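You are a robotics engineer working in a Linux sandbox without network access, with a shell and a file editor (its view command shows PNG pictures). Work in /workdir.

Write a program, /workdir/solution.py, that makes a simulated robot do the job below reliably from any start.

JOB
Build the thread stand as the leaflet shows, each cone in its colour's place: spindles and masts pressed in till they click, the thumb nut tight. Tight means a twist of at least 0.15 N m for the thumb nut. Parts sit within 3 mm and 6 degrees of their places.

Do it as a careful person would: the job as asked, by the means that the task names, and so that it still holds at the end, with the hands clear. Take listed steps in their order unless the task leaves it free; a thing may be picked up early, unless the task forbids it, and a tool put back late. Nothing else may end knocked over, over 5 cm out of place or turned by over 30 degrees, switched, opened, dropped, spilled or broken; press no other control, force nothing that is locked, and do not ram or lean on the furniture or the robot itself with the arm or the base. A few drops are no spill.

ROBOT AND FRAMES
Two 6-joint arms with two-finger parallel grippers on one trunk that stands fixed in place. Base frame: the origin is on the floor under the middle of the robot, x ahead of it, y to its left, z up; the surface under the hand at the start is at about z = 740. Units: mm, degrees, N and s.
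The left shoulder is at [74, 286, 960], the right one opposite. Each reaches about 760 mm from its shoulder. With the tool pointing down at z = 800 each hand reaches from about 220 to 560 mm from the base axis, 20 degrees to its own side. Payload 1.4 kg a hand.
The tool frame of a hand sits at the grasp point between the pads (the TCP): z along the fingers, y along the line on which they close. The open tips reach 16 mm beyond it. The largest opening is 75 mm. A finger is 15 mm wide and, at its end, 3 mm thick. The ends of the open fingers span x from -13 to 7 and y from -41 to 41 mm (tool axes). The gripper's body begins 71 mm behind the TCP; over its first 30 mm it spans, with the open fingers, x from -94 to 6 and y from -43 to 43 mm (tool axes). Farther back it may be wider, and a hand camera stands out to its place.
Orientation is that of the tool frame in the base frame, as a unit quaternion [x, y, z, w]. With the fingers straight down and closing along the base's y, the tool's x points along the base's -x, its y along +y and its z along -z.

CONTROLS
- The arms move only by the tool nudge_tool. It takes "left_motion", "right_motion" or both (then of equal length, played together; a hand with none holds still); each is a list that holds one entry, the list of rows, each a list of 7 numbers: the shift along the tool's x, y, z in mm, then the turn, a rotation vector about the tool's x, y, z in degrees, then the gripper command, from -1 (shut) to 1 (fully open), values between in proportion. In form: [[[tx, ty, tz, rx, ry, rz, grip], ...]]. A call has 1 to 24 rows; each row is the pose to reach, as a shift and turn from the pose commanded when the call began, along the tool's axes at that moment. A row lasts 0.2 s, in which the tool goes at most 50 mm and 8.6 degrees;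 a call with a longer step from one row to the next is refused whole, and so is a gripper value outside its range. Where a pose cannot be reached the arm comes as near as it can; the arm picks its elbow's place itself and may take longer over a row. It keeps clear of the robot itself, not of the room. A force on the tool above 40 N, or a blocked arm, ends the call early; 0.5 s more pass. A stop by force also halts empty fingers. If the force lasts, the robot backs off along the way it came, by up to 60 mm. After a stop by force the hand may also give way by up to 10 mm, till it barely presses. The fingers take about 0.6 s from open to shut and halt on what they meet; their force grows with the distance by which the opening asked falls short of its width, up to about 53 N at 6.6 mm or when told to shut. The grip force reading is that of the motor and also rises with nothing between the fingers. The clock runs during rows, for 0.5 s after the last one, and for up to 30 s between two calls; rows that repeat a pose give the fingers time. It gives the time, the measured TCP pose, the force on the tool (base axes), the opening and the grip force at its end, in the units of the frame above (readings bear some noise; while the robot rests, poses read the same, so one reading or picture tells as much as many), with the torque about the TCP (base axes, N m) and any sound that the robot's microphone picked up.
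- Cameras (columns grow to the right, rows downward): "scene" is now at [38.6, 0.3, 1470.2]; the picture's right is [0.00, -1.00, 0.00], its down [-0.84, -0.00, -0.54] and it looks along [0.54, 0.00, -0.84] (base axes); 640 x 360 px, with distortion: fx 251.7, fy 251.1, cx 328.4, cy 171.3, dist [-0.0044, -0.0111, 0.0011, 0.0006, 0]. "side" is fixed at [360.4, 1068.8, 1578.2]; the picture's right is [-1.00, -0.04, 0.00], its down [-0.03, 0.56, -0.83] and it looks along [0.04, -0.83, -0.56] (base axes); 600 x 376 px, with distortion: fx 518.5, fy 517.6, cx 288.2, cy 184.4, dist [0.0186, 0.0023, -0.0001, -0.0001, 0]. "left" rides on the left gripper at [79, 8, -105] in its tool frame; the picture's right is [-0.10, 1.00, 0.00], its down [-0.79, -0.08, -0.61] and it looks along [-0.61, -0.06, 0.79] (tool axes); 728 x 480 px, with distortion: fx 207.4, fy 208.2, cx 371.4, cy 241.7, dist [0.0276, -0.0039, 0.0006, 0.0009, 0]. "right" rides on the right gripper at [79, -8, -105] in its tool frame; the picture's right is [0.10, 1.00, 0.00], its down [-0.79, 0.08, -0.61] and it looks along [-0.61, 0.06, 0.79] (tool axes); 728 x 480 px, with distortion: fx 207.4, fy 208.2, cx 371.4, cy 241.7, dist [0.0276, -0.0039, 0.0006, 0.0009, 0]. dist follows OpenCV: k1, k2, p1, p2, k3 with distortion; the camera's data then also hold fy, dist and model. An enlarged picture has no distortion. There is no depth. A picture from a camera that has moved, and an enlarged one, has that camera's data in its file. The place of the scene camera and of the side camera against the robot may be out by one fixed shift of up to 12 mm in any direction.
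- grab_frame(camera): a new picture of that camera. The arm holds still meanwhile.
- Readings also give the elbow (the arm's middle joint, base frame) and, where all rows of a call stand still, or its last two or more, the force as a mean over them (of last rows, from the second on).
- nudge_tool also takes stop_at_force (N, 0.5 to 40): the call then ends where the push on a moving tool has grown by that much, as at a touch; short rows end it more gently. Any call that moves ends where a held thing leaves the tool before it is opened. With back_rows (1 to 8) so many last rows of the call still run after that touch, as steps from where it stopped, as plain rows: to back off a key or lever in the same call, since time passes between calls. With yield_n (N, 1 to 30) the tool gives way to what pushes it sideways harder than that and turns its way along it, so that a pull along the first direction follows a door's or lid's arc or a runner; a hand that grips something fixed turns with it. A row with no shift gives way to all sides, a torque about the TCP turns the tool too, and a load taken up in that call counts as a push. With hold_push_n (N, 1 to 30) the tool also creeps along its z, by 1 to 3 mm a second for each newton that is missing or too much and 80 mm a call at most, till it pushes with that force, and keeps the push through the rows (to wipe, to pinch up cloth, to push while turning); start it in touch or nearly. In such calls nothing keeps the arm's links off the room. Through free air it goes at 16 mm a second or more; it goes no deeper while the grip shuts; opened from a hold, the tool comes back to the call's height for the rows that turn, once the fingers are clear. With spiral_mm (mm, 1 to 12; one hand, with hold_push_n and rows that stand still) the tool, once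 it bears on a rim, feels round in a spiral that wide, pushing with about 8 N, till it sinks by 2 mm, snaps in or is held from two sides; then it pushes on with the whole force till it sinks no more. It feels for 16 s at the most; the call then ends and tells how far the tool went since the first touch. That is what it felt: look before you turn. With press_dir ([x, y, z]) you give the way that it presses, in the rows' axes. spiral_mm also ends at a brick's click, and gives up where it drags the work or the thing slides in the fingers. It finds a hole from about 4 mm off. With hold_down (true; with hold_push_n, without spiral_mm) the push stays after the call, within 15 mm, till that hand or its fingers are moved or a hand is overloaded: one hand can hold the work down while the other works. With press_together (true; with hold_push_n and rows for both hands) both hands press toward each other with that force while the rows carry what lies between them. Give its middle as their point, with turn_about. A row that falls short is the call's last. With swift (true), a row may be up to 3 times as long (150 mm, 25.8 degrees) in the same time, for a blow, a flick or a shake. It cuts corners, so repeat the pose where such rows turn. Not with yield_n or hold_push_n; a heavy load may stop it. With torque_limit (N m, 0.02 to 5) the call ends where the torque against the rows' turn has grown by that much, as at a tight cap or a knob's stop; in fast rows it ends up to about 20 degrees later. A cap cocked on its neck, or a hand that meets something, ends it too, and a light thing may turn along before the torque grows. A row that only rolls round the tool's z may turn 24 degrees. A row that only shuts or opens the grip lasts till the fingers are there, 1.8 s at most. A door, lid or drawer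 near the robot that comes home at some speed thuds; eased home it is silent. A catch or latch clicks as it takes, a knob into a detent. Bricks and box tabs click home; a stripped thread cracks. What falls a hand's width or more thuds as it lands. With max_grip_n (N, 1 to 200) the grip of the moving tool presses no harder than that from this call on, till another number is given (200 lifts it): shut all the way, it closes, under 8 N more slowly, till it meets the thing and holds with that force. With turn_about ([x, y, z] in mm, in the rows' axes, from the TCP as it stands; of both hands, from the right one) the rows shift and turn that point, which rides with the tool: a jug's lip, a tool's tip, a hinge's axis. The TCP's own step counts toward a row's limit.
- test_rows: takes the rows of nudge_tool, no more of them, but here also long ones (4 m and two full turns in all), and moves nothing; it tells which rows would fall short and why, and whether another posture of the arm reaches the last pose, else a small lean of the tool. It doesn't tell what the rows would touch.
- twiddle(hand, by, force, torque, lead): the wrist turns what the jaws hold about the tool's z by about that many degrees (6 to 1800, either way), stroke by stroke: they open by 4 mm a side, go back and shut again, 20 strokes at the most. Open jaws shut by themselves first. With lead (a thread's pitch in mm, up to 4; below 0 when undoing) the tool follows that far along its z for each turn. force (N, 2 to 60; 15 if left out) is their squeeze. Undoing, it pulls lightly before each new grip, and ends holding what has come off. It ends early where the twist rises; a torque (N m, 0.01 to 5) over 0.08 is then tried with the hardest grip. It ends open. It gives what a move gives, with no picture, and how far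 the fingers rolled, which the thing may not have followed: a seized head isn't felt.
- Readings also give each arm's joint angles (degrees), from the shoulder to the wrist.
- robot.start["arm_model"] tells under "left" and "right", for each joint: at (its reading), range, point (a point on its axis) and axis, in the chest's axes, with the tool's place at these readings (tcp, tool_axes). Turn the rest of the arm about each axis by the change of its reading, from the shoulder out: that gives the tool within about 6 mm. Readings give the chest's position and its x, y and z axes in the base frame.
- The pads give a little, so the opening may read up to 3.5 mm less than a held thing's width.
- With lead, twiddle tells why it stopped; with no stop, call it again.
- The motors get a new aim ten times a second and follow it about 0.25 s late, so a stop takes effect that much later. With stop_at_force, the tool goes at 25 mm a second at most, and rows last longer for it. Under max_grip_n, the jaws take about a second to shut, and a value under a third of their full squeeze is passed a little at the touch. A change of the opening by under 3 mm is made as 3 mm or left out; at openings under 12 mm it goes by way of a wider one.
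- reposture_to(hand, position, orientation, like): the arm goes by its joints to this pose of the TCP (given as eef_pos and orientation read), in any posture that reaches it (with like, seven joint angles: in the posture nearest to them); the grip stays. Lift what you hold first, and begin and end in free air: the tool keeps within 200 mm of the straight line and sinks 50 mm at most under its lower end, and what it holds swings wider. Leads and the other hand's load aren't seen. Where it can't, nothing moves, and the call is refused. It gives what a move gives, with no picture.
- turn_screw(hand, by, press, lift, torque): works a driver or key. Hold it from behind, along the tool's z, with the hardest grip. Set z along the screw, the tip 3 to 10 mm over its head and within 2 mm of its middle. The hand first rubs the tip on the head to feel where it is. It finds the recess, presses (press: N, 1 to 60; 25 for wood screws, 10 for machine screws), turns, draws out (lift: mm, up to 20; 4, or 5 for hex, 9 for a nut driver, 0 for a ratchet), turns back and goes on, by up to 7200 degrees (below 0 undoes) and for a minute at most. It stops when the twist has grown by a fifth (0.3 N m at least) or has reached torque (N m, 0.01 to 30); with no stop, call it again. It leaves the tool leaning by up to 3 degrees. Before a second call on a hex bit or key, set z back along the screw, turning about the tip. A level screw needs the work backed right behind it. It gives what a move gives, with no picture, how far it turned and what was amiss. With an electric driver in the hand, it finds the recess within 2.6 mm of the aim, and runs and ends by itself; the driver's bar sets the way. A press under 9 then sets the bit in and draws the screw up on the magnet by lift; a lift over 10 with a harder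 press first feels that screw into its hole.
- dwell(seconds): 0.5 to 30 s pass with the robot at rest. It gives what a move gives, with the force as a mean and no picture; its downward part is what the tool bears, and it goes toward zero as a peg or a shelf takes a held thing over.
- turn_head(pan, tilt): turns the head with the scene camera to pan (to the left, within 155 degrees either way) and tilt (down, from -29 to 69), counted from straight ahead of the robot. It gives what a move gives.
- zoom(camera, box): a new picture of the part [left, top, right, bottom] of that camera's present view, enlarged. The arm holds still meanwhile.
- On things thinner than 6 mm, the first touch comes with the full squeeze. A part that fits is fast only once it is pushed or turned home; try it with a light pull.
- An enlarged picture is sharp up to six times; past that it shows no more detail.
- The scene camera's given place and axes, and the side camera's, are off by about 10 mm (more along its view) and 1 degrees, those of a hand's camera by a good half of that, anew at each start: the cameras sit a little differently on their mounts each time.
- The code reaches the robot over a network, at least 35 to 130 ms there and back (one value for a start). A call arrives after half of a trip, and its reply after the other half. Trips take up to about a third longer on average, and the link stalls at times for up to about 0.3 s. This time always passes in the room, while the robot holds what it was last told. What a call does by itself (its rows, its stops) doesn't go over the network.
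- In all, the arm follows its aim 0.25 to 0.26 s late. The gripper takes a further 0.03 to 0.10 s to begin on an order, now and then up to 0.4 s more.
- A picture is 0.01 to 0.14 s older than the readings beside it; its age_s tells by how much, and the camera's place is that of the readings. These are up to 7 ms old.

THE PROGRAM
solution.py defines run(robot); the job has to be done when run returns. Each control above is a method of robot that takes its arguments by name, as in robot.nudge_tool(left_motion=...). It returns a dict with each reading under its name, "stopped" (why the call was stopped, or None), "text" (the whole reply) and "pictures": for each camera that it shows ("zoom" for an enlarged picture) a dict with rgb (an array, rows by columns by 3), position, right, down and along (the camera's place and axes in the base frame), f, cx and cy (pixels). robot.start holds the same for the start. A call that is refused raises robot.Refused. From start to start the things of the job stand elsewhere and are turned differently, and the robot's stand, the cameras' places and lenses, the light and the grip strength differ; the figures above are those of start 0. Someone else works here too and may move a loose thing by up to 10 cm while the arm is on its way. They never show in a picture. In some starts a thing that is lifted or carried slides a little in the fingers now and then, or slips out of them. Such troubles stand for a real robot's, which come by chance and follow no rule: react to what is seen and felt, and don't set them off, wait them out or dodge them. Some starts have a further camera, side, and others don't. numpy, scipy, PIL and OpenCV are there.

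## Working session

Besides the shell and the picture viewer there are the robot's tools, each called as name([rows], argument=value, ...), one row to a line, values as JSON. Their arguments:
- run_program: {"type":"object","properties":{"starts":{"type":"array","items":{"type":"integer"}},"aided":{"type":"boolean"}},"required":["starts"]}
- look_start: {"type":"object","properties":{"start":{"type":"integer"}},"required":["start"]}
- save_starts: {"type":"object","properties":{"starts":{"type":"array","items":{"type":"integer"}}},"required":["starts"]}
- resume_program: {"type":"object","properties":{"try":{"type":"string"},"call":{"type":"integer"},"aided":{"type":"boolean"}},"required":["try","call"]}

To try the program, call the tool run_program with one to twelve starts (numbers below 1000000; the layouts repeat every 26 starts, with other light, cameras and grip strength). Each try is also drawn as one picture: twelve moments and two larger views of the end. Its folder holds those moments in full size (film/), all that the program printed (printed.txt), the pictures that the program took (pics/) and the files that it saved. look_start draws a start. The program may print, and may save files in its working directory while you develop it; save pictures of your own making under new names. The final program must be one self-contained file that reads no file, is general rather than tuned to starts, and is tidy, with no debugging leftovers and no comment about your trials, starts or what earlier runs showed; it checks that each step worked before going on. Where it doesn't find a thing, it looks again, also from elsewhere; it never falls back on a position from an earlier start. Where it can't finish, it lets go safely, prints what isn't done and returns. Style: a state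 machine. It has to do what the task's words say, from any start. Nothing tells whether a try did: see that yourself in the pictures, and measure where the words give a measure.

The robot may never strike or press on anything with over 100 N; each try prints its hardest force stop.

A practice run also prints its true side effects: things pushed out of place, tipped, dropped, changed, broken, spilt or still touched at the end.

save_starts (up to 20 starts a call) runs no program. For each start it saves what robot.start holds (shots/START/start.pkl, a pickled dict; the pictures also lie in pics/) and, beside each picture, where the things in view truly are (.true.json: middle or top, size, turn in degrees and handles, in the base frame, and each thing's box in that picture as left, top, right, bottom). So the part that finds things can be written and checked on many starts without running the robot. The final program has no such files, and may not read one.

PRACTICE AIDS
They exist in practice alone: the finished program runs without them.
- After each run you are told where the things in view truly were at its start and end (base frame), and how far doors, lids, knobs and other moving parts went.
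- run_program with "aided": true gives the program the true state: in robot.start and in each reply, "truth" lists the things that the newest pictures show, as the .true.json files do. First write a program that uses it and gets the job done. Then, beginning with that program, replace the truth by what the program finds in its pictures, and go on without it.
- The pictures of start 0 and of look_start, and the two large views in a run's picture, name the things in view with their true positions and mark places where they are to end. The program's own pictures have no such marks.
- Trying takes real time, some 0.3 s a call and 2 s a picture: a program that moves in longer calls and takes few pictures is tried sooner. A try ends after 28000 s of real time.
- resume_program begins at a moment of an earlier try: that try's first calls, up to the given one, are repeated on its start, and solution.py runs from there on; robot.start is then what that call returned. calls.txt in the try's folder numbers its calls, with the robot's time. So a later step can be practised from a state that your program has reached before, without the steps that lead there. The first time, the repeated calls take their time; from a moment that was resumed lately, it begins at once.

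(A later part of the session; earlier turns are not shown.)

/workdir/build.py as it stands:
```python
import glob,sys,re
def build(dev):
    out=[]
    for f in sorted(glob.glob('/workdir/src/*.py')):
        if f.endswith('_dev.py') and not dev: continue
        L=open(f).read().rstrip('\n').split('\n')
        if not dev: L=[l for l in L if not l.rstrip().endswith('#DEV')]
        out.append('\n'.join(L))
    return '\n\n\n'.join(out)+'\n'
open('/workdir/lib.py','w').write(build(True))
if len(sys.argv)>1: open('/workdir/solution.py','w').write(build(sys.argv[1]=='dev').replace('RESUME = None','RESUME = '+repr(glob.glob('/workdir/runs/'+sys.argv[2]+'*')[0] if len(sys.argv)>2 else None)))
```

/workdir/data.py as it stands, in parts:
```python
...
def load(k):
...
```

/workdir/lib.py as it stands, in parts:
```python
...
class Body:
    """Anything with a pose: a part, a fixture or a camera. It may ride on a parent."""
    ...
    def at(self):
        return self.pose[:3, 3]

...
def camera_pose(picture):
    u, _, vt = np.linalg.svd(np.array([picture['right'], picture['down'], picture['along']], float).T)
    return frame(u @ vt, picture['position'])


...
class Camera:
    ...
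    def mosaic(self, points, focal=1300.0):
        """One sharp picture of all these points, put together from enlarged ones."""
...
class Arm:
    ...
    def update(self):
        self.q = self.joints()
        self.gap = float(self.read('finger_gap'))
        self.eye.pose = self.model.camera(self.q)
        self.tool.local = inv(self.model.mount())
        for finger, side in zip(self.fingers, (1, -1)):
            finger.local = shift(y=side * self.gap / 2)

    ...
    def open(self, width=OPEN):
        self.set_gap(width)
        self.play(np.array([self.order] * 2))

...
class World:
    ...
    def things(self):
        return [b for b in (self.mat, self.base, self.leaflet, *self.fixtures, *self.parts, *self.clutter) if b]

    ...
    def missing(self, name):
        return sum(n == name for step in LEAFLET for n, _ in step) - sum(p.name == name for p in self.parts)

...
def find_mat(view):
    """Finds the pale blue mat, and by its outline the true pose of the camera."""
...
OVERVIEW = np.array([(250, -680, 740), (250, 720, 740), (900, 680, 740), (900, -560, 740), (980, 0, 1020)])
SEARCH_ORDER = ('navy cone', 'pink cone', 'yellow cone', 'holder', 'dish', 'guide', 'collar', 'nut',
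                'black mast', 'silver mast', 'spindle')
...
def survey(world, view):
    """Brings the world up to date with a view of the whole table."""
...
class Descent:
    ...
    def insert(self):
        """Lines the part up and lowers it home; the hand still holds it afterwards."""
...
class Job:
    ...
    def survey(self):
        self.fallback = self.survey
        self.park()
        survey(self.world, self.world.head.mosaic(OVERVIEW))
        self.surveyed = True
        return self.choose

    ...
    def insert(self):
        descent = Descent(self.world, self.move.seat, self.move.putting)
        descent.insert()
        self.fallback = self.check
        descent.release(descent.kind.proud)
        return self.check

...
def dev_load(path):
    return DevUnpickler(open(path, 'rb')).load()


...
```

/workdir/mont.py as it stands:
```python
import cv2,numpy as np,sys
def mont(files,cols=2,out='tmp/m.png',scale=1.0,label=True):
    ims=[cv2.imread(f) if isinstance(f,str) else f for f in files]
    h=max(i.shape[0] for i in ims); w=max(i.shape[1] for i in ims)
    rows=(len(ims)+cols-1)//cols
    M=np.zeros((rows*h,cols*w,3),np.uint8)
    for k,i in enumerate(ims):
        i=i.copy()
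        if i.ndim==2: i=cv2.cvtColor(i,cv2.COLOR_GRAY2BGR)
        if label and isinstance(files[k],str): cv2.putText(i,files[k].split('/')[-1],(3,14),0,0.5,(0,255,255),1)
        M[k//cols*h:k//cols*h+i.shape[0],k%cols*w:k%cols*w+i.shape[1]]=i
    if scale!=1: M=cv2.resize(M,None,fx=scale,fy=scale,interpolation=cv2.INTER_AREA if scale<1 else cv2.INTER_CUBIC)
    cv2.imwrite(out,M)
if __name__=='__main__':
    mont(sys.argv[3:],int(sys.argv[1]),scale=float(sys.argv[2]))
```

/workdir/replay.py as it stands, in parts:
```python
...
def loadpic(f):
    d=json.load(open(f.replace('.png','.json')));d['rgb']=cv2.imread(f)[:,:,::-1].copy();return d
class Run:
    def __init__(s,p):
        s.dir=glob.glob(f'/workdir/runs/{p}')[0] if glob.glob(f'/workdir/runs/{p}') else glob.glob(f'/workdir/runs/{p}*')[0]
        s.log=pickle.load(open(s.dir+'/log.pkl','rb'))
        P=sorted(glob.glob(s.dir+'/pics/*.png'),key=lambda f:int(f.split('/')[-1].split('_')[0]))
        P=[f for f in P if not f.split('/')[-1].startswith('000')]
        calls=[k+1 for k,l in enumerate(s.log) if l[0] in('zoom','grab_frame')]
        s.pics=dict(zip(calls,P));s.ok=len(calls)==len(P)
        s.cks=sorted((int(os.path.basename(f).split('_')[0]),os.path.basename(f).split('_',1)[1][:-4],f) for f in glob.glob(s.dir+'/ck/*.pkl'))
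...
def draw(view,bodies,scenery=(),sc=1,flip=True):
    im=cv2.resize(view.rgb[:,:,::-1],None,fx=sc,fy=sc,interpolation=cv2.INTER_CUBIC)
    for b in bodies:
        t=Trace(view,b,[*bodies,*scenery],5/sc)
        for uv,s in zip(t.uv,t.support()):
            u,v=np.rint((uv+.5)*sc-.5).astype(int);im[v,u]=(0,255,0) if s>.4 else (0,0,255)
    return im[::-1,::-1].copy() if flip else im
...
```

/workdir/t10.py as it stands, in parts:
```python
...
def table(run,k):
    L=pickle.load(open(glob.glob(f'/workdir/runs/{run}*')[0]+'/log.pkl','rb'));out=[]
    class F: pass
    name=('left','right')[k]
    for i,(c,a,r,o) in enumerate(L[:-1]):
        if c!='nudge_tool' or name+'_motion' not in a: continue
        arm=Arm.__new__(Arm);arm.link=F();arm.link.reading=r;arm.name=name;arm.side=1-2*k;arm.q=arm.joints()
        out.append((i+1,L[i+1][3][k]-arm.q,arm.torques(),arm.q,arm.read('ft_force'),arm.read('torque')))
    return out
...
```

View /workdir/runs/044_start249/film.png

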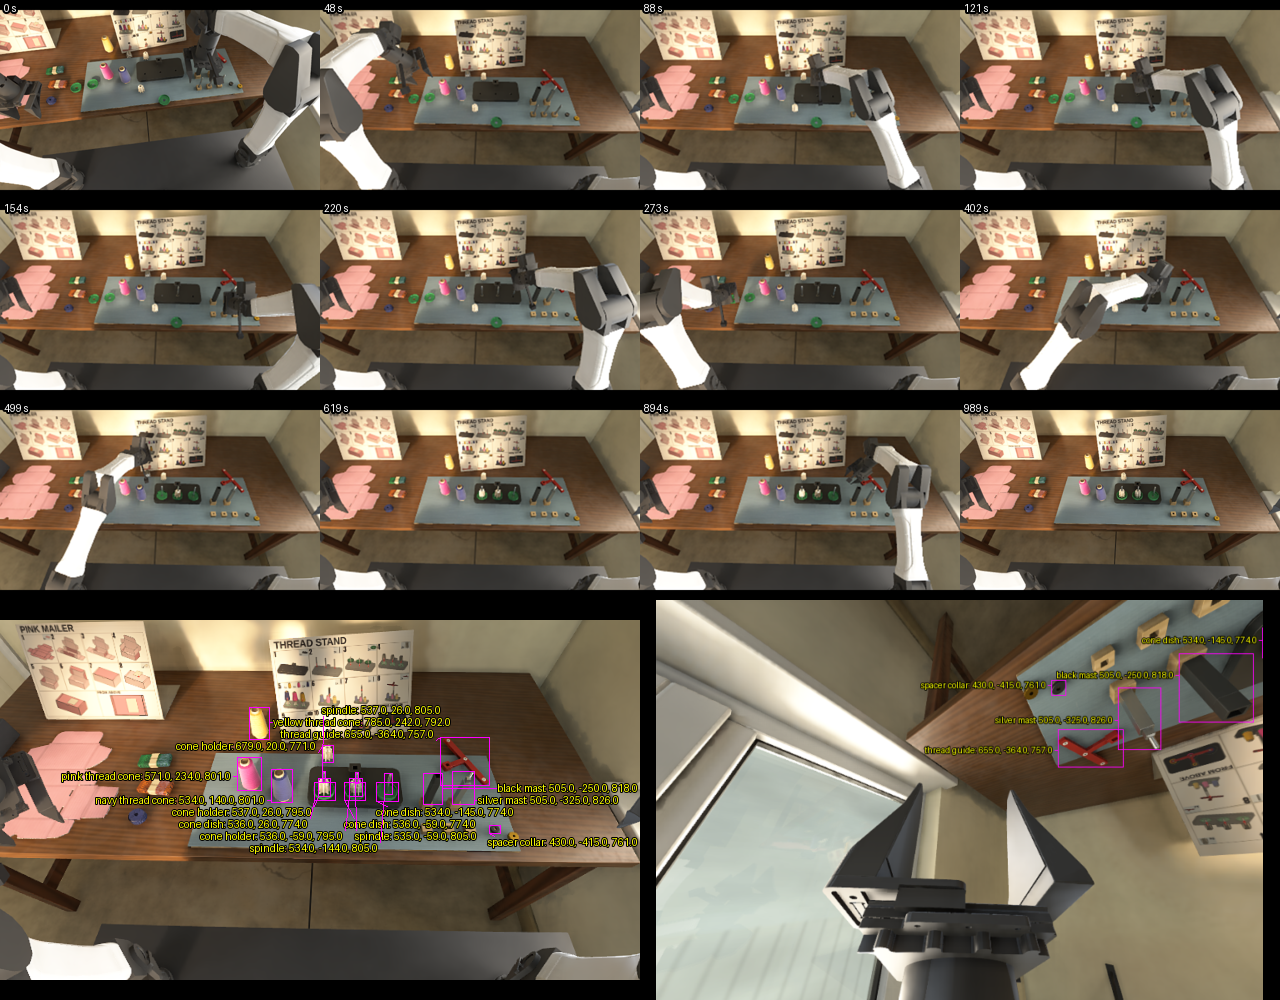

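View /workdir/runs/044_start253/film.png

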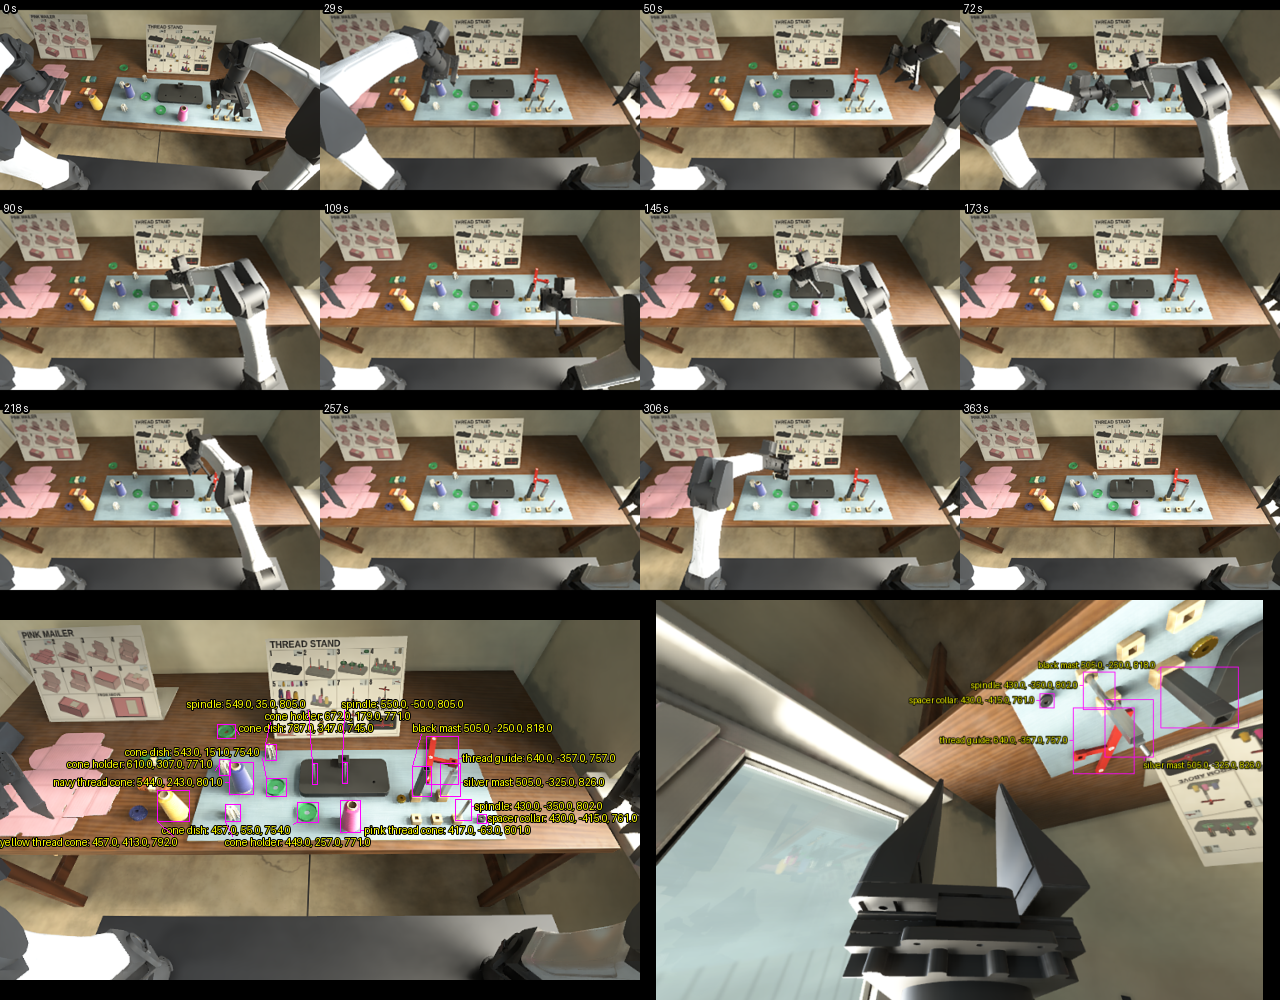

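```bash
cd /workdir && cat src/30_vision.py && cat src/50_world.py
```

```text
# ---------------------------------------------------------------- seeing

PIXEL_ORIGIN = -0.5
EDGE_CONTRAST = 0.03
EDGE_NOISE = 2.0
WELL_CONFIRMED = 0.74


def camera_pose(picture):
    u, _, vt = np.linalg.svd(np.array([picture['right'], picture['down'], picture['along']], float).T)
    return frame(u @ vt, picture['position'])


class View:
    """A picture, and the camera (a Body) that took it."""

    def __init__(self, picture, eye):
        self.eye = eye
        self.rgb = np.asarray(picture['rgb'])
        self.size = np.array(self.rgb.shape[1::-1])
        self.f = np.array([picture['f'], picture.get('fy', picture['f'])], float)
        self.c = np.array([picture['cx'], picture['cy']], float) + PIXEL_ORIGIN
        self.dist = np.array(picture.get('dist', np.zeros(5)), float)

    def tone(self):
        return cv2.GaussianBlur(np.log(self.rgb.astype(np.float32) + 25), (0, 0), 0.8)

    def project(self, points):
        """Pixels and depths of world points."""
        c = (np.asarray(points, float) - self.eye.at) @ self.eye.pose[:3, :3]
        xy = np.clip(c[..., :2] / np.maximum(c[..., 2:], 1.0), -2.6, 2.6)
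        if self.dist.any():
            k1, k2, p1, p2, k3 = self.dist
            x, y = xy[..., 0], xy[..., 1]
            r = np.minimum(x * x + y * y, 5.0)
            s = 1 + r * (k1 + r * (k2 + r * k3))
            xy = np.stack([x * s + 2 * p1 * x * y + p2 * (r + 2 * x * x),
                           y * s + 2 * p2 * x * y + p1 * (r + 2 * y * y)], -1)
        return xy * self.f + self.c, c[..., 2]

    def covers(self, points, border=3):
        uv, depth = self.project(points)
        return (depth > 15) & (uv > border).all(-1) & (uv < self.size - 1 - border).all(-1)

    def faces(self, body):
        """Whether some of the body may be in the picture."""
        uv, depth = self.project(body.middle)
        reach = body.shape.ball[1]
        outside = norm(uv - np.clip(uv, 0, self.size))
        return depth > -reach and (depth < 2 * reach or outside < 2 * reach * self.f[0] / depth)

    def sample(self, image, uv):
        uv = np.asarray(uv, np.float32)
        return cv2.remap(image, uv[..., 0], uv[..., 1], cv2.INTER_LINEAR, borderMode=cv2.BORDER_REPLICATE)


def hidden(eye, points, bodies, margin):
    """Which points one of the bodies hides from an eye at this place."""
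    covered = np.zeros(len(points), bool)
    rays = unit(points - eye)
    for body in bodies:
        way = body.middle - eye
        along = rays @ way
        near = (way @ way - np.maximum(along, 0) ** 2 < (body.shape.ball[1] + abs(margin)) ** 2) & ~covered
        if near.any():
            back = inv(body.pose)
            covered[near] = body.shape.hides(apply(back, eye), apply(back, points[near]), margin)
    return covered


class Trace:
    """The visible edge points of one body in one view, and the picture's contrast across them."""

    def __init__(self, view, body, others, spacing=5.0):
        self.view, self.body = view, body
        eye = apply(inv(body.pose), view.eye.at)
        local, steps, facing = body.shape.outline(eye)
        points = apply(body.pose, local)
        index = np.flatnonzero(facing & view.covers(points))
        uv = view.project(points[index])[0]
        along = view.project(apply(body.pose, local[index] + steps[index]))[0] - uv
        run = np.floor(np.cumsum(norm(along, axis=1)) / spacing)
        keep = np.flatnonzero(np.diff(run, prepend=-1) > 0)
        keep = keep[~body.shape.hides(eye, local[index[keep]], -0.35)]
        keep = keep[~hidden(view.eye.at, points[index[keep]], [b for b in others if b is not body], -0.35)]
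        self.index = index[keep]
        self.points, self.uv, self.along = points[self.index], uv[keep], unit(along[keep])
        self.across = self.along @ np.array([[0.0, 1], [-1, 0]])
        self.rate = np.stack([((view.project(self.points + d * 0.2)[0] - self.uv) * self.across).sum(1) / 0.2
                              for d in np.eye(3)], 1)

    def jacobian(self, mover):
        """Pixels across the edge for each millimetre and degree that the mover goes."""
        sign = int(self.body.rides(mover)) - int(self.view.eye.rides(mover))
        return sign * np.c_[self.rate, np.cross(self.points - mover.at, self.rate) * np.pi / 180]

    def contrast(self, reach):
        """For each point, the step in tone at each pixel from -reach to reach across the edge."""
        offsets = np.arange(-reach - 1, reach + 2)
        grid = self.uv[:, None] + offsets[None, :, None] * self.across[:, None]
        lanes = [self.view.sample(self.view.tone, grid + k * self.along[:, None]) for k in (-2, 0, 2)]
        mean = sum(lanes) / 3
        across = norm(mean[:, 2:] - mean[:, :-2], axis=2) / 2
        along = norm(lanes[2] - lanes[0], axis=2)[:, 1:-1] / 4
        return np.maximum(across - along, 0)

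    def ridges(self, reach):
        """Strength (0 to 1) of the edges found across each point, and their exact offsets."""
        g = self.contrast(reach + 1)
        before, here, after = g[:, :-2], g[:, 1:-1], g[:, 2:]
        peak = (here >= before) & (here > after)
        fine = 0.5 * (after - before) / np.maximum(2 * here - before - after, 1e-6)
        strength = here ** 2 / (here ** 2 + EDGE_CONTRAST ** 2)
        return np.where(peak, strength, 0), np.arange(-reach, reach + 1) + np.where(peak, fine, 0)

    def support(self, slack=1.5):
        """For each point, how clearly the picture has an edge there."""
        if not len(self.uv):
            return np.zeros(0)
        strength, offsets = self.ridges(int(slack + 1))
        return (strength * (np.abs(offsets) <= slack)).max(1)


class Fit:
    """Moves bodies and cameras, as far as their covariances allow, till edges and pictures agree."""

    def __init__(self, pairs, free, scenery=None):
        self.pairs = pairs
        self.movers = list(free)
        self.offset = np.zeros(6 * len(self.movers))
        self.prior = block_diag(*free.values())
        self.cov = self.prior
        eyes = dict.fromkeys(view.eye for view, _ in pairs)
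        self.scenery = {eye: scenery(eye) if scenery else [] for eye in eyes}

    def traces(self, spacing=5.0):
        traces = [Trace(view, body, self.scenery[view.eye], spacing) for view, body in self.pairs if view.faces(body)]
        return [t for t in traces if len(t.uv)]

    def jacobian(self, trace):
        return np.hstack([trace.jacobian(m) for m in self.movers])

    def move(self, step):
        self.offset = self.offset + step
        for k, mover in enumerate(self.movers):
            mover.pose = moved(mover.pose, step[6 * k:6 * k + 6])

    def search(self, movers=9, draws=1500):
        """Tries many poses of the first movers round the present ones and takes the best."""
        traces = self.traces(9.0)
        if not traces:
            return self
        root = np.linalg.cholesky(self.cov)[:, :6 * movers]
        J = np.vstack([self.jacobian(t) for t in traces]) @ root
        doubt = norm(J, axis=1)
        reach = int(np.clip(3 * np.percentile(doubt, 90), 4, 90))
        ridges = np.vstack([t.ridges(reach)[0] for t in traces]).astype(np.float32)
        keep = np.flatnonzero(doubt < reach / 1.5)
        if not len(keep):
            return self
        keep = keep[::len(keep) // 400 + 1]
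        J, ridges, doubt = J[keep].astype(np.float32), ridges[keep], np.median(doubt)
        rows = np.arange(len(J)) * ridges.shape[1] + reach
        dice = np.random.default_rng(1)
        elite, width = np.zeros((1, J.shape[1]), np.float32), 1.3
        while True:
            blur = max(1.0, 0.3 * width * doubt)
            near = np.exp(-0.5 * (np.subtract.outer(*[np.arange(2 * reach + 1)] * 2) / blur) ** 2)
            field = np.minimum(ridges @ near.astype(np.float32), 1).ravel()
            noise = dice.standard_normal((draws, J.shape[1]), np.float32) * width
            tried = np.vstack([elite, elite[dice.integers(len(elite), size=draws)] + noise])
            cells = np.clip(np.rint(tried @ J.T), -reach, reach).astype(np.int32) + rows
            score = field[cells].mean(1) - 0.002 * (tried ** 2).sum(1)
            elite = tried[np.argsort(-score)[:25]]
            width *= 0.55
            if width * doubt < 0.7:
                break
        self.move(root @ elite[0])
        return self

    def refine(self, gates=(4.0, 2.5, 1.5, 1.0)):
        information = inv(self.prior)
        for gate in gates:
            traces = self.traces()
            if not traces:
                break
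            J = np.vstack([self.jacobian(t) for t in traces])
            found = [t.ridges(int(2 * gate + 2)) for t in traces]
            strength, offsets = (np.vstack(x) for x in zip(*found))
            rows, away, step = np.arange(len(J)), self.offset, np.zeros(len(self.prior))
            for _ in range(4):
                weight = strength * np.exp(-0.5 * ((offsets - (J @ step)[:, None]) / gate) ** 2)
                best = weight.argmax(1)
                w = weight[rows, best] / EDGE_NOISE ** 2
                self.cov = inv(information + J.T @ (J * w[:, None]))
                step = self.cov @ (J.T @ (w * offsets[rows, best]) - information @ away)
            self.move(step)
        return self

    def solve(self, movers=9):
        """Takes the views in turn: each is searched within the doubt that the earlier ones have left."""
        pairs, views = self.pairs, list(dict.fromkeys(view for view, _ in self.pairs))
        for k, view in enumerate(views):
            self.pairs = [pair for pair in pairs if pair[0] is view]
            self.cov = inv(0.93 * inv(self.prior) + 0.07 * inv(self.cov))
            self.search(movers)
            self.pairs = [pair for pair in pairs if pair[0] in views[:k + 1]]
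            self.refine()
        return self

    def snapshot(self):
        return [mover.local for mover in self.movers], self.offset, self.cov

    def restore(self, snapshot):
        poses, self.offset, self.cov = snapshot
        for mover, pose in zip(self.movers, poses):
            mover.local = pose

    def persist(self, movers, tries, dice):
        """Solves from one guess after another till the edges are well confirmed, and keeps the best outcome."""
        origin, found = self.snapshot(), []
        while len(found) < tries and not any(support > WELL_CONFIRMED for support, _ in found):
            self.restore(origin)
            if found:
                self.move(np.linalg.cholesky(self.prior) @ dice.standard_normal(len(self.prior)))
            found.append((self.solve(movers).support()[0], self.snapshot()))
        self.restore(max(found, key=by_score)[1])

    def support(self, subject=None):
        """The share of the visible edges (of one body, or in one view) that are confirmed, and their number."""
        found = [t.support() for t in self.traces() if subject in (None, t.body, t.view)]
        found = np.concatenate(found or [np.zeros(0)])
        return (float(found.mean()) if len(found) else 0.0), len(found)

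    def outcome(self, mover):
        """How far the mover has gone, and the covariance of its pose now."""
        k = 6 * self.movers.index(mover)
        return self.offset[k:k + 6], self.cov[k:k + 6, k:k + 6]
# ---------------------------------------------------------------- the scene as far as it is known

BASE_STILL = spread((0.4, 0.4, 0.01), (0.01, 0.01, 0.15))
BASE_PUSHED = spread((2.5, 2.5, 0.01), (0.01, 0.01, 1.5))
PART_PLAY = spread((1.0, 1.0, 0.7), (0.7, 0.7, 1.0))
GUIDE_PLAY = spread((0.4, 0.4, 1.0), 2.0)
ARM_GAP = 50.0


class World:
    def __init__(self, link):
        self.link = link
        self.arms = link.arms
        self.room = [Body('table', shift(z=TABLE_TOP)), Body('trunk', np.eye(4))]
        self.head = self.mat = self.base = None
        self.fixtures = []
        self.leaflet = None
        self.parts = []
        self.clutter = []
        self.phantoms = []
        self.base_play = BASE_PUSHED
        self.dice = np.random.default_rng(0)

    def other(self, arm):
        return self.arms[arm is self.arms[0]]

    def things(self):
        return [b for b in (self.mat, self.base, self.leaflet, *self.fixtures, *self.parts, *self.clutter) if b]

    def scenery(self, eye):
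        """What may hide something from this eye."""
        bodies = [b for b in self.things() if b.kind != 'clutter']
        for arm in self.arms:
            bodies += [b for b in arm.bodies if b is not eye]
            if arm.eye is not eye:
                bodies += arm.limbs()
        return bodies

    def obstacles(self, arm, but=()):
        return [b for b in (*self.room, *self.things()) if b not in but and not b.rides(arm.eye)]

    def fitted(self):
        return [p for p in self.parts if p.seat]

    def loose(self, name=None):
        return [p for p in self.parts if p.parent is None and name in (None, p.name)]

    def missing(self, name):
        return sum(n == name for step in LEAFLET for n, _ in step) - sum(p.name == name for p in self.parts)

    def landmarks(self):
        return [b for b in (self.mat, self.base, *self.fixtures, *self.fitted()) if b]

    def fit(self, views, bodies, free):
        pairs = [(v, b) for v in views for b in bodies]
        return Fit(pairs, free, self.scenery)

    def locate(self, views, tries=1, least=0.45):
        """Finds the hand cameras that took these views, and the base, by the landmarks in them."""
        arms = [a for a in self.arms if any(v.eye is a.eye for v in views)]
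        slopes = [a.model.expect(a.q) for a in arms]
        for arm in arms:
            arm.update()
        free = {a.eye: a.model.doubt(H) for a, H in zip(arms, slopes)}
        loose = {p: p.local for p in self.fitted() if not KINDS[p.kind].snaps and any(v.faces(p) for v in views)}
        free.update({self.base: self.base_play, **{p: GUIDE_PLAY for p in loose if p.kind == 'guide'}})
        fit = self.fit(views, self.landmarks(), {**free, **{p: PART_PLAY for p in loose if p not in free}})
        before = fit.snapshot()
        fit.persist(len(free), tries, self.dice)
        dev_fit('locate', fit)  #DEV
        good = all(support > least and count > 20 for support, count in map(fit.support, views))
        if good:
            for arm, H in zip(arms, slopes):
                arm.model.learn(H, *fit.outcome(arm.eye))
            if fit.support(self.base)[1] > 60:
                self.base_play = BASE_STILL
        else:
            fit.restore(before)
        for part, local in loose.items():
            part.local = local
        for arm in arms:
            arm.update()
        return good

    def gauge(self, views, part, doubt, least=0.5):
        """Corrects a part's pose by these views; tells how well they show it, or zero if not well enough."""
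        before, found = part.local, []
        for phase in (0, 11, 22, -11) if part.kind == 'holder' else (0,):
            part.local = before @ spin(phase)
            fit = self.fit(views, [part], {part: doubt}).solve()
            support, count = fit.support()
            found.append((support * (count >= 12), part.local))
        support, pose = max(found, key=by_score)
        part.local = pose if support >= least else before
        return support if support >= least else 0.0

    def off_mat(self, points):
        """How far points lie beyond the mat's nearest edge, and the way out over that edge."""
        local = apply(inv(self.mat.pose), points)[..., :2]
        beyond = np.abs(local) - MAT_HALF
        outward = np.sign(local) * (beyond == beyond.max(-1, keepdims=True))
        return beyond.max(-1), outward @ self.mat.pose[:3, :2].T

    def grounded(self, shape, pose):
        """The pose, raised or lowered till the shape rests on the table, the mat or the base's plate."""
        points = apply(pose, np.vstack([shape.tips, shape.beads]))
        floor = np.where(self.off_mat(points)[0] < -1, MAT_TOP, TABLE_TOP)
        if self.base and shape is not self.base.shape:
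            x, y, _ = apply(inv(self.base.pose), points).T
            floor[(np.abs(x - 25) < 62) & (np.abs(y) < 127)] = self.base.at[2] + PLATE_TOP
        return moved(pose, EZ * (floor - points[:, 2]).max())

    def surface(self, part):
        """Raises a resting part that was measured a little too deep in the ground."""
        pose = self.grounded(part.shape, part.pose)
        if 0 < pose[2, 3] - part.at[2] < 4.5:
            part.pose = pose

    def room_at(self, arm, q, gap=None, but=()):
        """The arm's clearance in each of the postures q; the other arm gets a wider berth."""
        carried = arm.load and apply(inv(arm.tool.pose) @ arm.load.pose, arm.load.shape.beads)
        balls, other = arm.balls(np.atleast_2d(q), arm.gap if gap is None else gap, carried), self.other(arm)
        apart = clearance(*balls, [*other.bodies, *other.limbs()], 30 + ARM_GAP) - ARM_GAP
        return np.minimum(clearance(*balls, self.obstacles(arm, but)), apart)

    def detour(self, arm, start, goal):
        """A random posture that may lead round an obstacle: higher up, and drawn back."""
        draw = self.dice.uniform
        if draw() < 0.5:
            tool = arm.model.tool(start)
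            back = unit((arm.root - tool[:3, 3]) * (1, 1, 0)) * draw(0, 120) - tool[:3, 2] * draw(0, 60)
            via = arm.model.solve(moved(tool, (back + EZ * draw(0, 250)) * draw(0.2, 1)))
            if slack(via) > 2:
                return via
        aside = draw((-15, -50, -30, -30, -25, -25), (15, 5, 45, 30, 25, 25)) * draw(0.15, 1)
        return np.clip(start + np.clip(draw(-0.5, 1.5), 0, 1) * (goal - start) + aside, LOWEST + 4, HIGHEST - 4)

    def route(self, arm, goal, margin=14.0):
        """Waypoints that lead to the goal posture clear of everything, or None: two trees grow till they meet."""
        ends = np.array([arm.q, goal])
        spare = np.minimum(self.room_at(arm, ends) - 1.5, margin)

        def free_share(a, b):
            path = np.linspace(a, b, int(np.abs(b - a).max() / 1.2) + 2)
            near = norm(path[:, None] - ends, axis=2)
            free = self.room_at(arm, path) > np.minimum((spare + 0.5 * near).min(1), margin)
            return 1.0 if free.all() else 0.7 * free.argmin() / len(path)

        def nearest(tree, q):
            return min(tree, key=lambda branch: norm((branch[-1] - q) * (1, 1, 1, 0.6, 0.5, 0.3)))

        def shortened(path):
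            rest = path[max(k for k in range(1, len(path)) if k == 1 or free_share(path[0], path[k]) == 1):]
            return rest if len(rest) == 1 else np.vstack([rest[:1], shortened(rest)])

        if free_share(*ends) == 1:
            return ends[1:]
        trees = [[ends[:1]], [ends[1:]]]
        for side in (0, 1) * 200:
            via = self.detour(arm, ends[side], ends[1 - side])
            branch = nearest(trees[side], via)
            step = (via - branch[-1]) * free_share(branch[-1], via)
            if norm(step) > 3:
                branch = np.vstack([branch, branch[-1] + step])
                trees[side].append(branch)
                meeting = nearest(trees[1 - side], branch[-1])
                if free_share(branch[-1], meeting[-1]) == 1:
                    return shortened(np.vstack([branch, meeting[::-1]])[::1 - 2 * side])
        return None

    def travel(self, arm, goal, waypoints=None):
        if waypoints is None and slack(goal) > -3:
            waypoints = self.route(arm, goal)
        if waypoints is None:
            raise Setback(f'no free way for the {arm.name} arm')
        arm.follow(waypoints, 26.0 if arm.load else 38.0, corners=True)
        if arm.adrift:
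            arm.anchor()
            arm.follow([goal])

    def approach(self, arm, tool):
        """Takes a hand to this pose, with the other arm out of the way."""
        self.park(self.other(arm))
        self.travel(arm, arm.model.solve(tool))

    def park(self, arm):
        goal = inverse(arm.side, frame(aimed(40 * arm.side, 65), (270, 500 * arm.side, 1030)))
        if np.abs(goal - arm.q).max() > 4:
            self.travel(arm, goal)

    def lookouts(self, arm, points, across=None, dips=(5, 55), distances=(150, 360), may_hide=0.0, count=4000):
        """Postures from which the arm's camera sees the points, the best first; if asked, from across a direction."""
        centre, draw = points.mean(0), self.dice.uniform
        towards = bearing(centre - arm.root) + draw(-85, 85, count)
        dip, distance = draw(*dips, count), draw(*distances, count)
        R = aimed(towards + draw(-35, 35, count), draw(15, 85, count), draw(-45, 45, count) * draw(0, 2, count))
        eyes = centre - aimed(towards, dip)[:, :, 2] * distance[:, None]
        q = np.vstack([arm.q, arm.model.solve(frame(R, eyes - R @ arm.model.mount()[:3, 3]))])
        q = q[(slack(q) > 4) | (np.arange(len(q)) == 0)]
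        cameras = arm.model.camera(q)
        local = apply(inv(cameras), points)
        framed = (np.abs(local[..., :2]) < local[..., 2:] * (1.3, 0.9)).all((1, 2))
        sight = centre - cameras[:, :3, 3]
        framed &= angle(sight, EZ) - 90 > dips[0] - 15
        cost = norm(sight, axis=1) / 150 + np.sqrt(norm(q - arm.q, axis=1)) / 12 + angle(sight, cameras[:, :3, 2]) / 60
        if across is not None:
            cost += 4 * (unit(sight) @ unit(across)) ** 2 + 2 * unit(sight)[:, 2] ** 2
        others = [b for b in self.scenery(arm.eye) if not b.rides(arm.eye)]
        own = [b for b in self.scenery(arm.eye) if b.rides(arm.eye)]
        for k in np.flatnonzero(framed)[np.argsort(cost[framed])][:250]:
            back = arm.eye.pose @ inv(cameras[k])
            lost = hidden(cameras[k, :3, 3], points, others, -0.3) | hidden(arm.eye.at, apply(back, points), own, 4)
            if lost.mean() <= may_hide and self.room_at(arm, q[k])[0] > 24:
                yield q[k]

    def watch(self, arm, points, **wishes):
        """Takes the arm to a lookout on the points; tells whether there is one."""
        for q in itertools.islice(self.lookouts(arm, points, **wishes), 3):
            if np.array_equal(q, arm.q):
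                return True
            waypoints = self.route(arm, q)
            if waypoints is not None:
                self.travel(arm, q, waypoints)
                return True
        return False
```

```bash
cd /workdir && sed -n 1,110p src/45_robot.py; head -30 runs/044_start253/calls.txt | cut -c1-200; cat runs/044_start253/pics/010_zoom.json | head -c 700; echo; awk '{print $1,$2,$3,$4,$5,$6}' runs/044_start253/calls.txt | grep -n "scene" | wc -l
```

```text
# ---------------------------------------------------------------- the robot

OPEN = 75.0


def finger_balls():
    """Centres and radii of balls that fill a finger whose inner face is y = 0."""
    balls = []
    for z, back, thick in ((14.4, -6, 2.4), (10, -9, 3), (5, -13.5, 4), (0, -18, 5), (-6, -23.5, 6), (-13, -30, 7),
                           (-21, -37, 10), (-30, -45, 14), (-41, -56, 19), (-56, -70, 24)):
        r = thick / 2
        count = int(np.ceil((6.3 - back - thick) / max(thick, 5))) + 1
        balls += [(x, r, z, r) for x in np.linspace(back + r, 6.3 - r, count)]
    return np.array(balls)


def palm_balls():
    x, y, z = grid(np.linspace(-99, 1, 9), np.linspace(-38, 38, 7), (-72, -84, -96))
    shell = (z == -72) | (x == 1) | (np.abs(y) == 38)
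    motor = [(-44, 0, z, 34) for z in (-120, -150, -180)]
    stick = [(x, 0, -112, 8) for x in (15, 30, 45, 60)]
    return np.vstack([np.c_[x, y, z, np.full(len(x), 6.0)][shell], motor, stick])


FINGER_BALLS, PALM_BALLS = finger_balls(), palm_balls()
# Balls on the arm: between which two joints, how far along, and the radius.
LIMB_BALLS = [(2, 3, t, 42) for t in np.linspace(0, 1, 6)] + [(5, 4, 0, 42), (5, 4, 0.65, 35), (5, 4, 1, 36), (3, 4, 0.5, 34)]


class Link:
    """Passes calls to the robot and its readings on to the arms."""

    def __init__(self, robot):
        self.robot = robot
        self.reading = robot.start
        self.heard = []
        self.arms = [Arm(self, 'left', 1), Arm(self, 'right', -1)]

    def call(self, control, **arguments):
        try:
            reply = getattr(self.robot, control)(**arguments)
        except self.robot.Refused as refusal:
            raise Setback(f'{control} was refused: {refusal}') from None
        dev_call(self, control, arguments, reply)  #DEV
        self.heard += [line for line in reply['text'].splitlines() if line.startswith('heard')]
        if 'left_eef_pos' in reply:
            self.reading = reply
            for arm in self.arms:
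                arm.update()
        return reply


class Camera:
    def __init__(self, link, name, eye, picture):
        self.link, self.name, self.eye = link, name, eye
        self.field = View(picture, eye)

    def whole(self):
        return View(self.link.call('grab_frame', camera=self.name)['pictures'][self.name], self.eye)

    def zoom(self, middle, half):
        middle = np.clip(middle, half, self.field.size - half)
        box = [float(v) for v in (*(middle - half), *(middle + half))]
        return self.link.call('zoom', camera=self.name, box=box)['pictures']['zoom']

    def window(self, points, border):
        """The corners of the picture's part that holds these points and so many millimetres round them."""
        uv, depth = self.field.project(points)
        border = border * self.field.f[0] / max(depth.min(), 50)
        return np.clip([uv.min(0) - border, uv.max(0) + border], 0, self.field.size)

    def closeup(self, points, border=0.0):
        low, high = self.window(points, border)
        share = np.clip(((high - low) / self.field.size).max(), 1 / 6, 1)
        return self.whole() if share > 0.84 else View(self.zoom((low + high) / 2, self.field.size / 2 * share), self.eye)

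    def mosaic(self, points, focal=1300.0):
        """One sharp picture of all these points, put together from enlarged ones."""
        low, high = self.window(points, 0)
        power = focal / self.field.f[0]
        half = self.field.size / power / 2
        counts = np.ceil((high - low) / (2 * half - 4)).astype(int)
        centre = (self.field.c - low - 2) * power
        size = tuple(int(v) for v in (high - low - 4) * power)
        total = np.zeros((size[1], size[0], 4), np.float32)
        for middle in np.transpose(grid(*[np.linspace(a, b, n) for a, b, n in zip(low + half, high - half, counts)])):
            tile = View(self.zoom(middle, half), self.eye)
            fade = np.outer(*[np.minimum(np.arange(n) + 1, n - np.arange(n)).clip(0, 40) for n in tile.size[::-1]])
            scale = focal / tile.f[0]
            place = np.c_[np.eye(2) * scale, centre + PIXEL_ORIGIN - scale * tile.c]
            total += cv2.warpAffine(np.float32(np.dstack([tile.rgb * fade[..., None], fade])), place, size)
        rgb = np.uint8(total[..., :3] / np.maximum(total[..., 3:], 1e-3) + 0.5)
        return View(dict(rgb=rgb, f=focal, cx=centre[0], cy=centre[1]), self.eye)


class Arm:
    """One arm: its readings, its true pose as far as known, and its motions."""

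    def __init__(self, link, name, side):
        self.link, self.name, self.side = link, name, side
        self.q = self.joints()
        picture = link.reading['pictures'][name]
        self.model = Calibration(side, inv(self.read_pose()) @ camera_pose(picture), self.q)
        self.order = self.q.copy()
        self.adrift = True
        self.droop = np.zeros(6)
        self.rubbing = np.zeros(6)
        self.grip = 1.0
        self.load = self.hold = None
        self.missed = []
1 2.6 s nudge_tool
2 3.4 s reposture_to
3 4.7 s nudge_tool
4 7.7 s nudge_tool
5 8.5 s reposture_to
6 9.8 s nudge_tool
7 10.9 s turn_head
8 11.0 s grab_frame
9 11.0 s zoom
10 11.2 s zoom
11 11.2 s zoom
12 11.3 s zoom
13 11.4 s zoom
14 11.6 s zoom
15 11.7 s zoom
16 11.7 s zoom
17 11.8 s zoom
18 11.9 s zoom
19 12.0 s zoom
20 12.1 s zoom
21 12.2 s zoom
22 12.3 s zoom
23 12.4 s zoom
24 12.5 s zoom
25 29.1 s nudge_tool
26 29.1 s grab_frame
27 29.3 s zoom
28 32.3 s nudge_tool
29 32.3 s grab_frame
30 32.5 s zoom
{"position": [41.6, -0.1, 1473.4], "right": [-0.0012, -1.0, 0.0], "down": [-0.8193, 0.001, -0.5734], "along": [0.5734, -0.0007, -0.8193], "f": 1216.5, "cx": 1234.7, "cy": 701.8, "age_s": 0.036}
0
```

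```bash
cd /workdir && python3 build.py && cat > offl.py <<'EOF'
from replay import *
class Feed:
    class Refused(Exception): pass
    def __init__(s,files): s.files=list(files)
    def zoom(s,**a): return dict(text='',pictures={'zoom':loadpic(s.files.pop(0))})
def pics(run):
    return sorted(glob.glob(glob.glob(f'/workdir/runs/{run}*')[0]+'/pics/*.png'),key=lambda f:int(f.split('/')[-1].split('_')[0]))
def meta(f): return json.load(open(f.replace('.png','.json')))
def surveys(run):
    out=[];cur=[]
    for f in pics(run):
        m=meta(f)
        if 'zoom' in f and m['position'][2]>1400 and 1150<m['f']<1400:
            cur.append(f)
        else:
            if len(cur)>=12: out.append(cur)
            cur=[]
    if len(cur)>=12: out.append(cur)
    res=[];n=len(out[0])
    for c in out:
        res+= [c[k:k+n] for k in range(0,len(c)-n+1,n)]
    return res
_r=Run('034_start223')
def bare(run):
    c,n,f=_r.cks[0];j=dev_load(f)[0];w=j.world
    k0=next(i for i,l in enumerate(_r.log) if l[0]=='grab_frame')
    w.link.reading=_r.log[k0-1][2]
    for a in w.arms: a.update()
    pic=loadpic([f for f in pics(run) if 'scene' in f][1])
    w.head=Camera(w.link,'scene',Body('lens',camera_pose(pic)),pic)
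    w.base=w.leaflet=w.mat=None;w.fixtures=[];w.parts=[];w.clutter=[];w.phantoms=[]
    w.link.robot=Feed(surveys(run)[0]);v=w.head.mosaic(OVERVIEW)
    w.mat=find_mat(v)
    return w,v
def later(w,files):
    w.link.robot=Feed(files);return w.head.mosaic(OVERVIEW)
def overlay(w,v,name):
    im=draw(v,[b for b in w.things() if b.kind!='clutter'],flip=False);cv2.imwrite(name,im)
EOF
cat > tmp/d1.py <<'EOF'
import sys;sys.path.insert(0,'/workdir')
from offl import *
lib.say=print;lib.dev_survey=lambda *a:None;lib.dev_fit=lambda *a:None
run=sys.argv[1]
print([len(s) for s in surveys(run)],[s[0].split('/')[-1] for s in surveys(run)])
w,v=bare(run)
survey(w,v)
print([(p.name,p.at.round()) for p in w.parts]);print([n for n in SEARCH_ORDER if w.missing(n)])
overlay(w,v,f'tmp/sv_{run}.png');cv2.imwrite(f'tmp/raw_{run}.png',v.rgb[:,:,::-1]);print(v.size)
EOF
(python3 tmp/d1.py 044_start253 > tmp/o253.txt 2>&1 &) ; python3 tmp/d1.py 044_start249 > tmp/o249.txt 2>&1; sleep 5; grep -E "spindle|stocked|^\[" tmp/o253.txt | cut -c1-900; echo; grep -E "holder|^\[" tmp/o249.txt | cut -c1-900
```

```text
[16, 16, 16, 16, 16, 16, 16, 16] ['010_zoom.png', '130_zoom.png', '146_zoom.png', '176_zoom.png', '192_zoom.png', '249_zoom.png', '280_zoom.png', '331_zoom.png']
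spot spindle block [ 518. -246.  749.] 0.34 0.0 [0. 0. 0.] 0.0
spot spindle block [ 524. -320.  749.] 0.4 0.55 [ 519.19 -313.83  749.  ] 4.0
spot spindle block [ 448. -290.  749.] 0.35 0.86 [ 444.34 -286.76  749.  ] 1.0
spot spindle block [632. 294. 749.] 0.11 0.0 [0. 0. 0.] 0.0
spot spindle block [ 450. -346.  749.] 0.18 0.0 [0. 0. 0.] 0.0
spot spindle block [ 448. -234.  749.] 0.33 0.87 [ 443.75 -231.6   749.  ] 0.0
spot spindle block [512. -62. 749.] -0.11 0.0 [0. 0. 0.] 0.0
spot spindle block [382.  82. 749.] -0.14 0.0 [0. 0. 0.] 0.0
spot spindle block [ 382. -126.  749.] -0.13 0.0 [0. 0. 0.] 0.0
stocked spindle 0.84 [ 443.93 -231.47  749.  ] 0.0
stocked spindle 0.81 [ 444.61 -286.58  749.  ] 1.0
stocked silver mast 0.79 [ 519.91 -315.75  749.  ] 1.0
spot spindle [856. 736. 749.] 0.68 0.95 [855.14 776.77 747.37] 92.0
[('spindle', array([ 444., -231.,  753.])), ('spindle', array([ 445., -287.,  753.])), ('silver mast', array([ 520., -316.,  752.])), ('navy cone', array([554., 254., 749.])), ('pink cone', array([433., -55., 749.])), ('yellow cone', array([464., 422., 741.])), ('holder', array([617., 318., 749.])), ('holder', array([682., 190., 749.])), ('holder', array([457., 266., 749.])), ('dish', array([794., 360., 740.])), ('dish', array([467.,  64., 749.])), ('dish', array([552., 161., 749.])), ('guide', array([ 643., -375.,  752.])), ('collar', array([ 446., -407.,  757.])), ('nut', array([ 511., -201.,  749.])), ('black mast', array([ 518., -244.,  758.])), ('spindle', array([855., 777., 747.]))]
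[]
[2466 1149]

[16, 16, 16, 16, 16, 16] ['010_zoom.png', '205_zoom.png', '359_zoom.png', '426_zoom.png', '491_zoom.png', '558_zoom.png']
spot holder [720. 102. 749.] 0.46 0.94 [699.46  99.24 761.99] 94.0
spot holder [ 306. -646.  749.] 0.57 0.0 [0. 0. 0.] 0.0
spot holder [886. 590. 749.] 0.36 0.48 [875.99 617.22 757.02] 95.0
spot holder [484.  50. 749.] 0.31 0.95 [461.16  49.47 749.01] 0.0
spot holder [714.   2. 749.] 0.04 0.0 [0. 0. 0.] 0.0
spot holder [880. 724. 749.] -0.04 0.0 [0. 0. 0.] 0.0
spot holder [574. 260. 749.] 0.21 0.0 [0. 0. 0.] 0.0
spot holder [ 296. -476.  749.] -0.03 0.0 [0. 0. 0.] 0.0
spot holder [ 592. -454.  749.] -0.16 0.0 [0. 0. 0.] 0.0
spot holder [ 670. -420.  749.] -0.27 0.0 [0. 0. 0.] 0.0
spot holder [638.  52. 749.] 0.53 0.0 [0. 0. 0.] 0.0
spot holder [ 306. -646.  749.] 0.57 0.0 [0. 0. 0.] 0.0
spot holder [554.  58. 749.] 0.48 0.0 [0. 0. 0.] 0.0
spot holder [886. 590. 749.] 0.36 0.48 [875.99 617.22 757.02] 95.0
spot holder [572.  26. 749.] 0.42 0.0 [0. 0. 0.] 0.0
spot holder [658. -64. 749.] 0.1 0.0 [0. 0. 0.] 0.0
spot holder [880. 724. 749.] -0.04 0.0 [0. 0. 0.] 0.0
spot holder [528.   4. 749.] 0.36 0.0 [0. 0. 0.] 0.0
[('black mast', array([ 501., -263.,  752.])), ('spindle', array([ 423., -361.,  753.])), ('spindle', array([ 426., -251.,  753.])), ('silver mast', array([ 499., -338.,  752.])), ('spindle', array([ 425., -306.,  753.])), ('navy cone', array([542., 127., 749.])), ('pink cone', array([581., 220., 749.])), ('yellow cone', array([793., 222., 740.])), ('holder', array([461.,  49., 749.])), ('holder', array([699.,  99., 762.])), ('dish', array([539., 399., 740.])), ('dish', array([384., -60., 749.])), ('dish', array([541., 306., 749.])), ('guide', array([ 634., -351.,  751.])), ('collar', array([ 421., -426.,  757.])), ('nut', array([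 400., -468.,  749.]))]
['holder']
[2468 1142]
```

```bash
cd /workdir && python3 - <<'EOF'
import cv2,numpy as np
a=cv2.imread('tmp/raw_044_start253.png');b=cv2.imread('tmp/raw_044_start249.png')
im=np.vstack([cv2.resize(a,(1400,652)),cv2.resize(b,(1400,648))]);cv2.imwrite('tmp/v.png',im)
EOF
```

```text
(no output)
```

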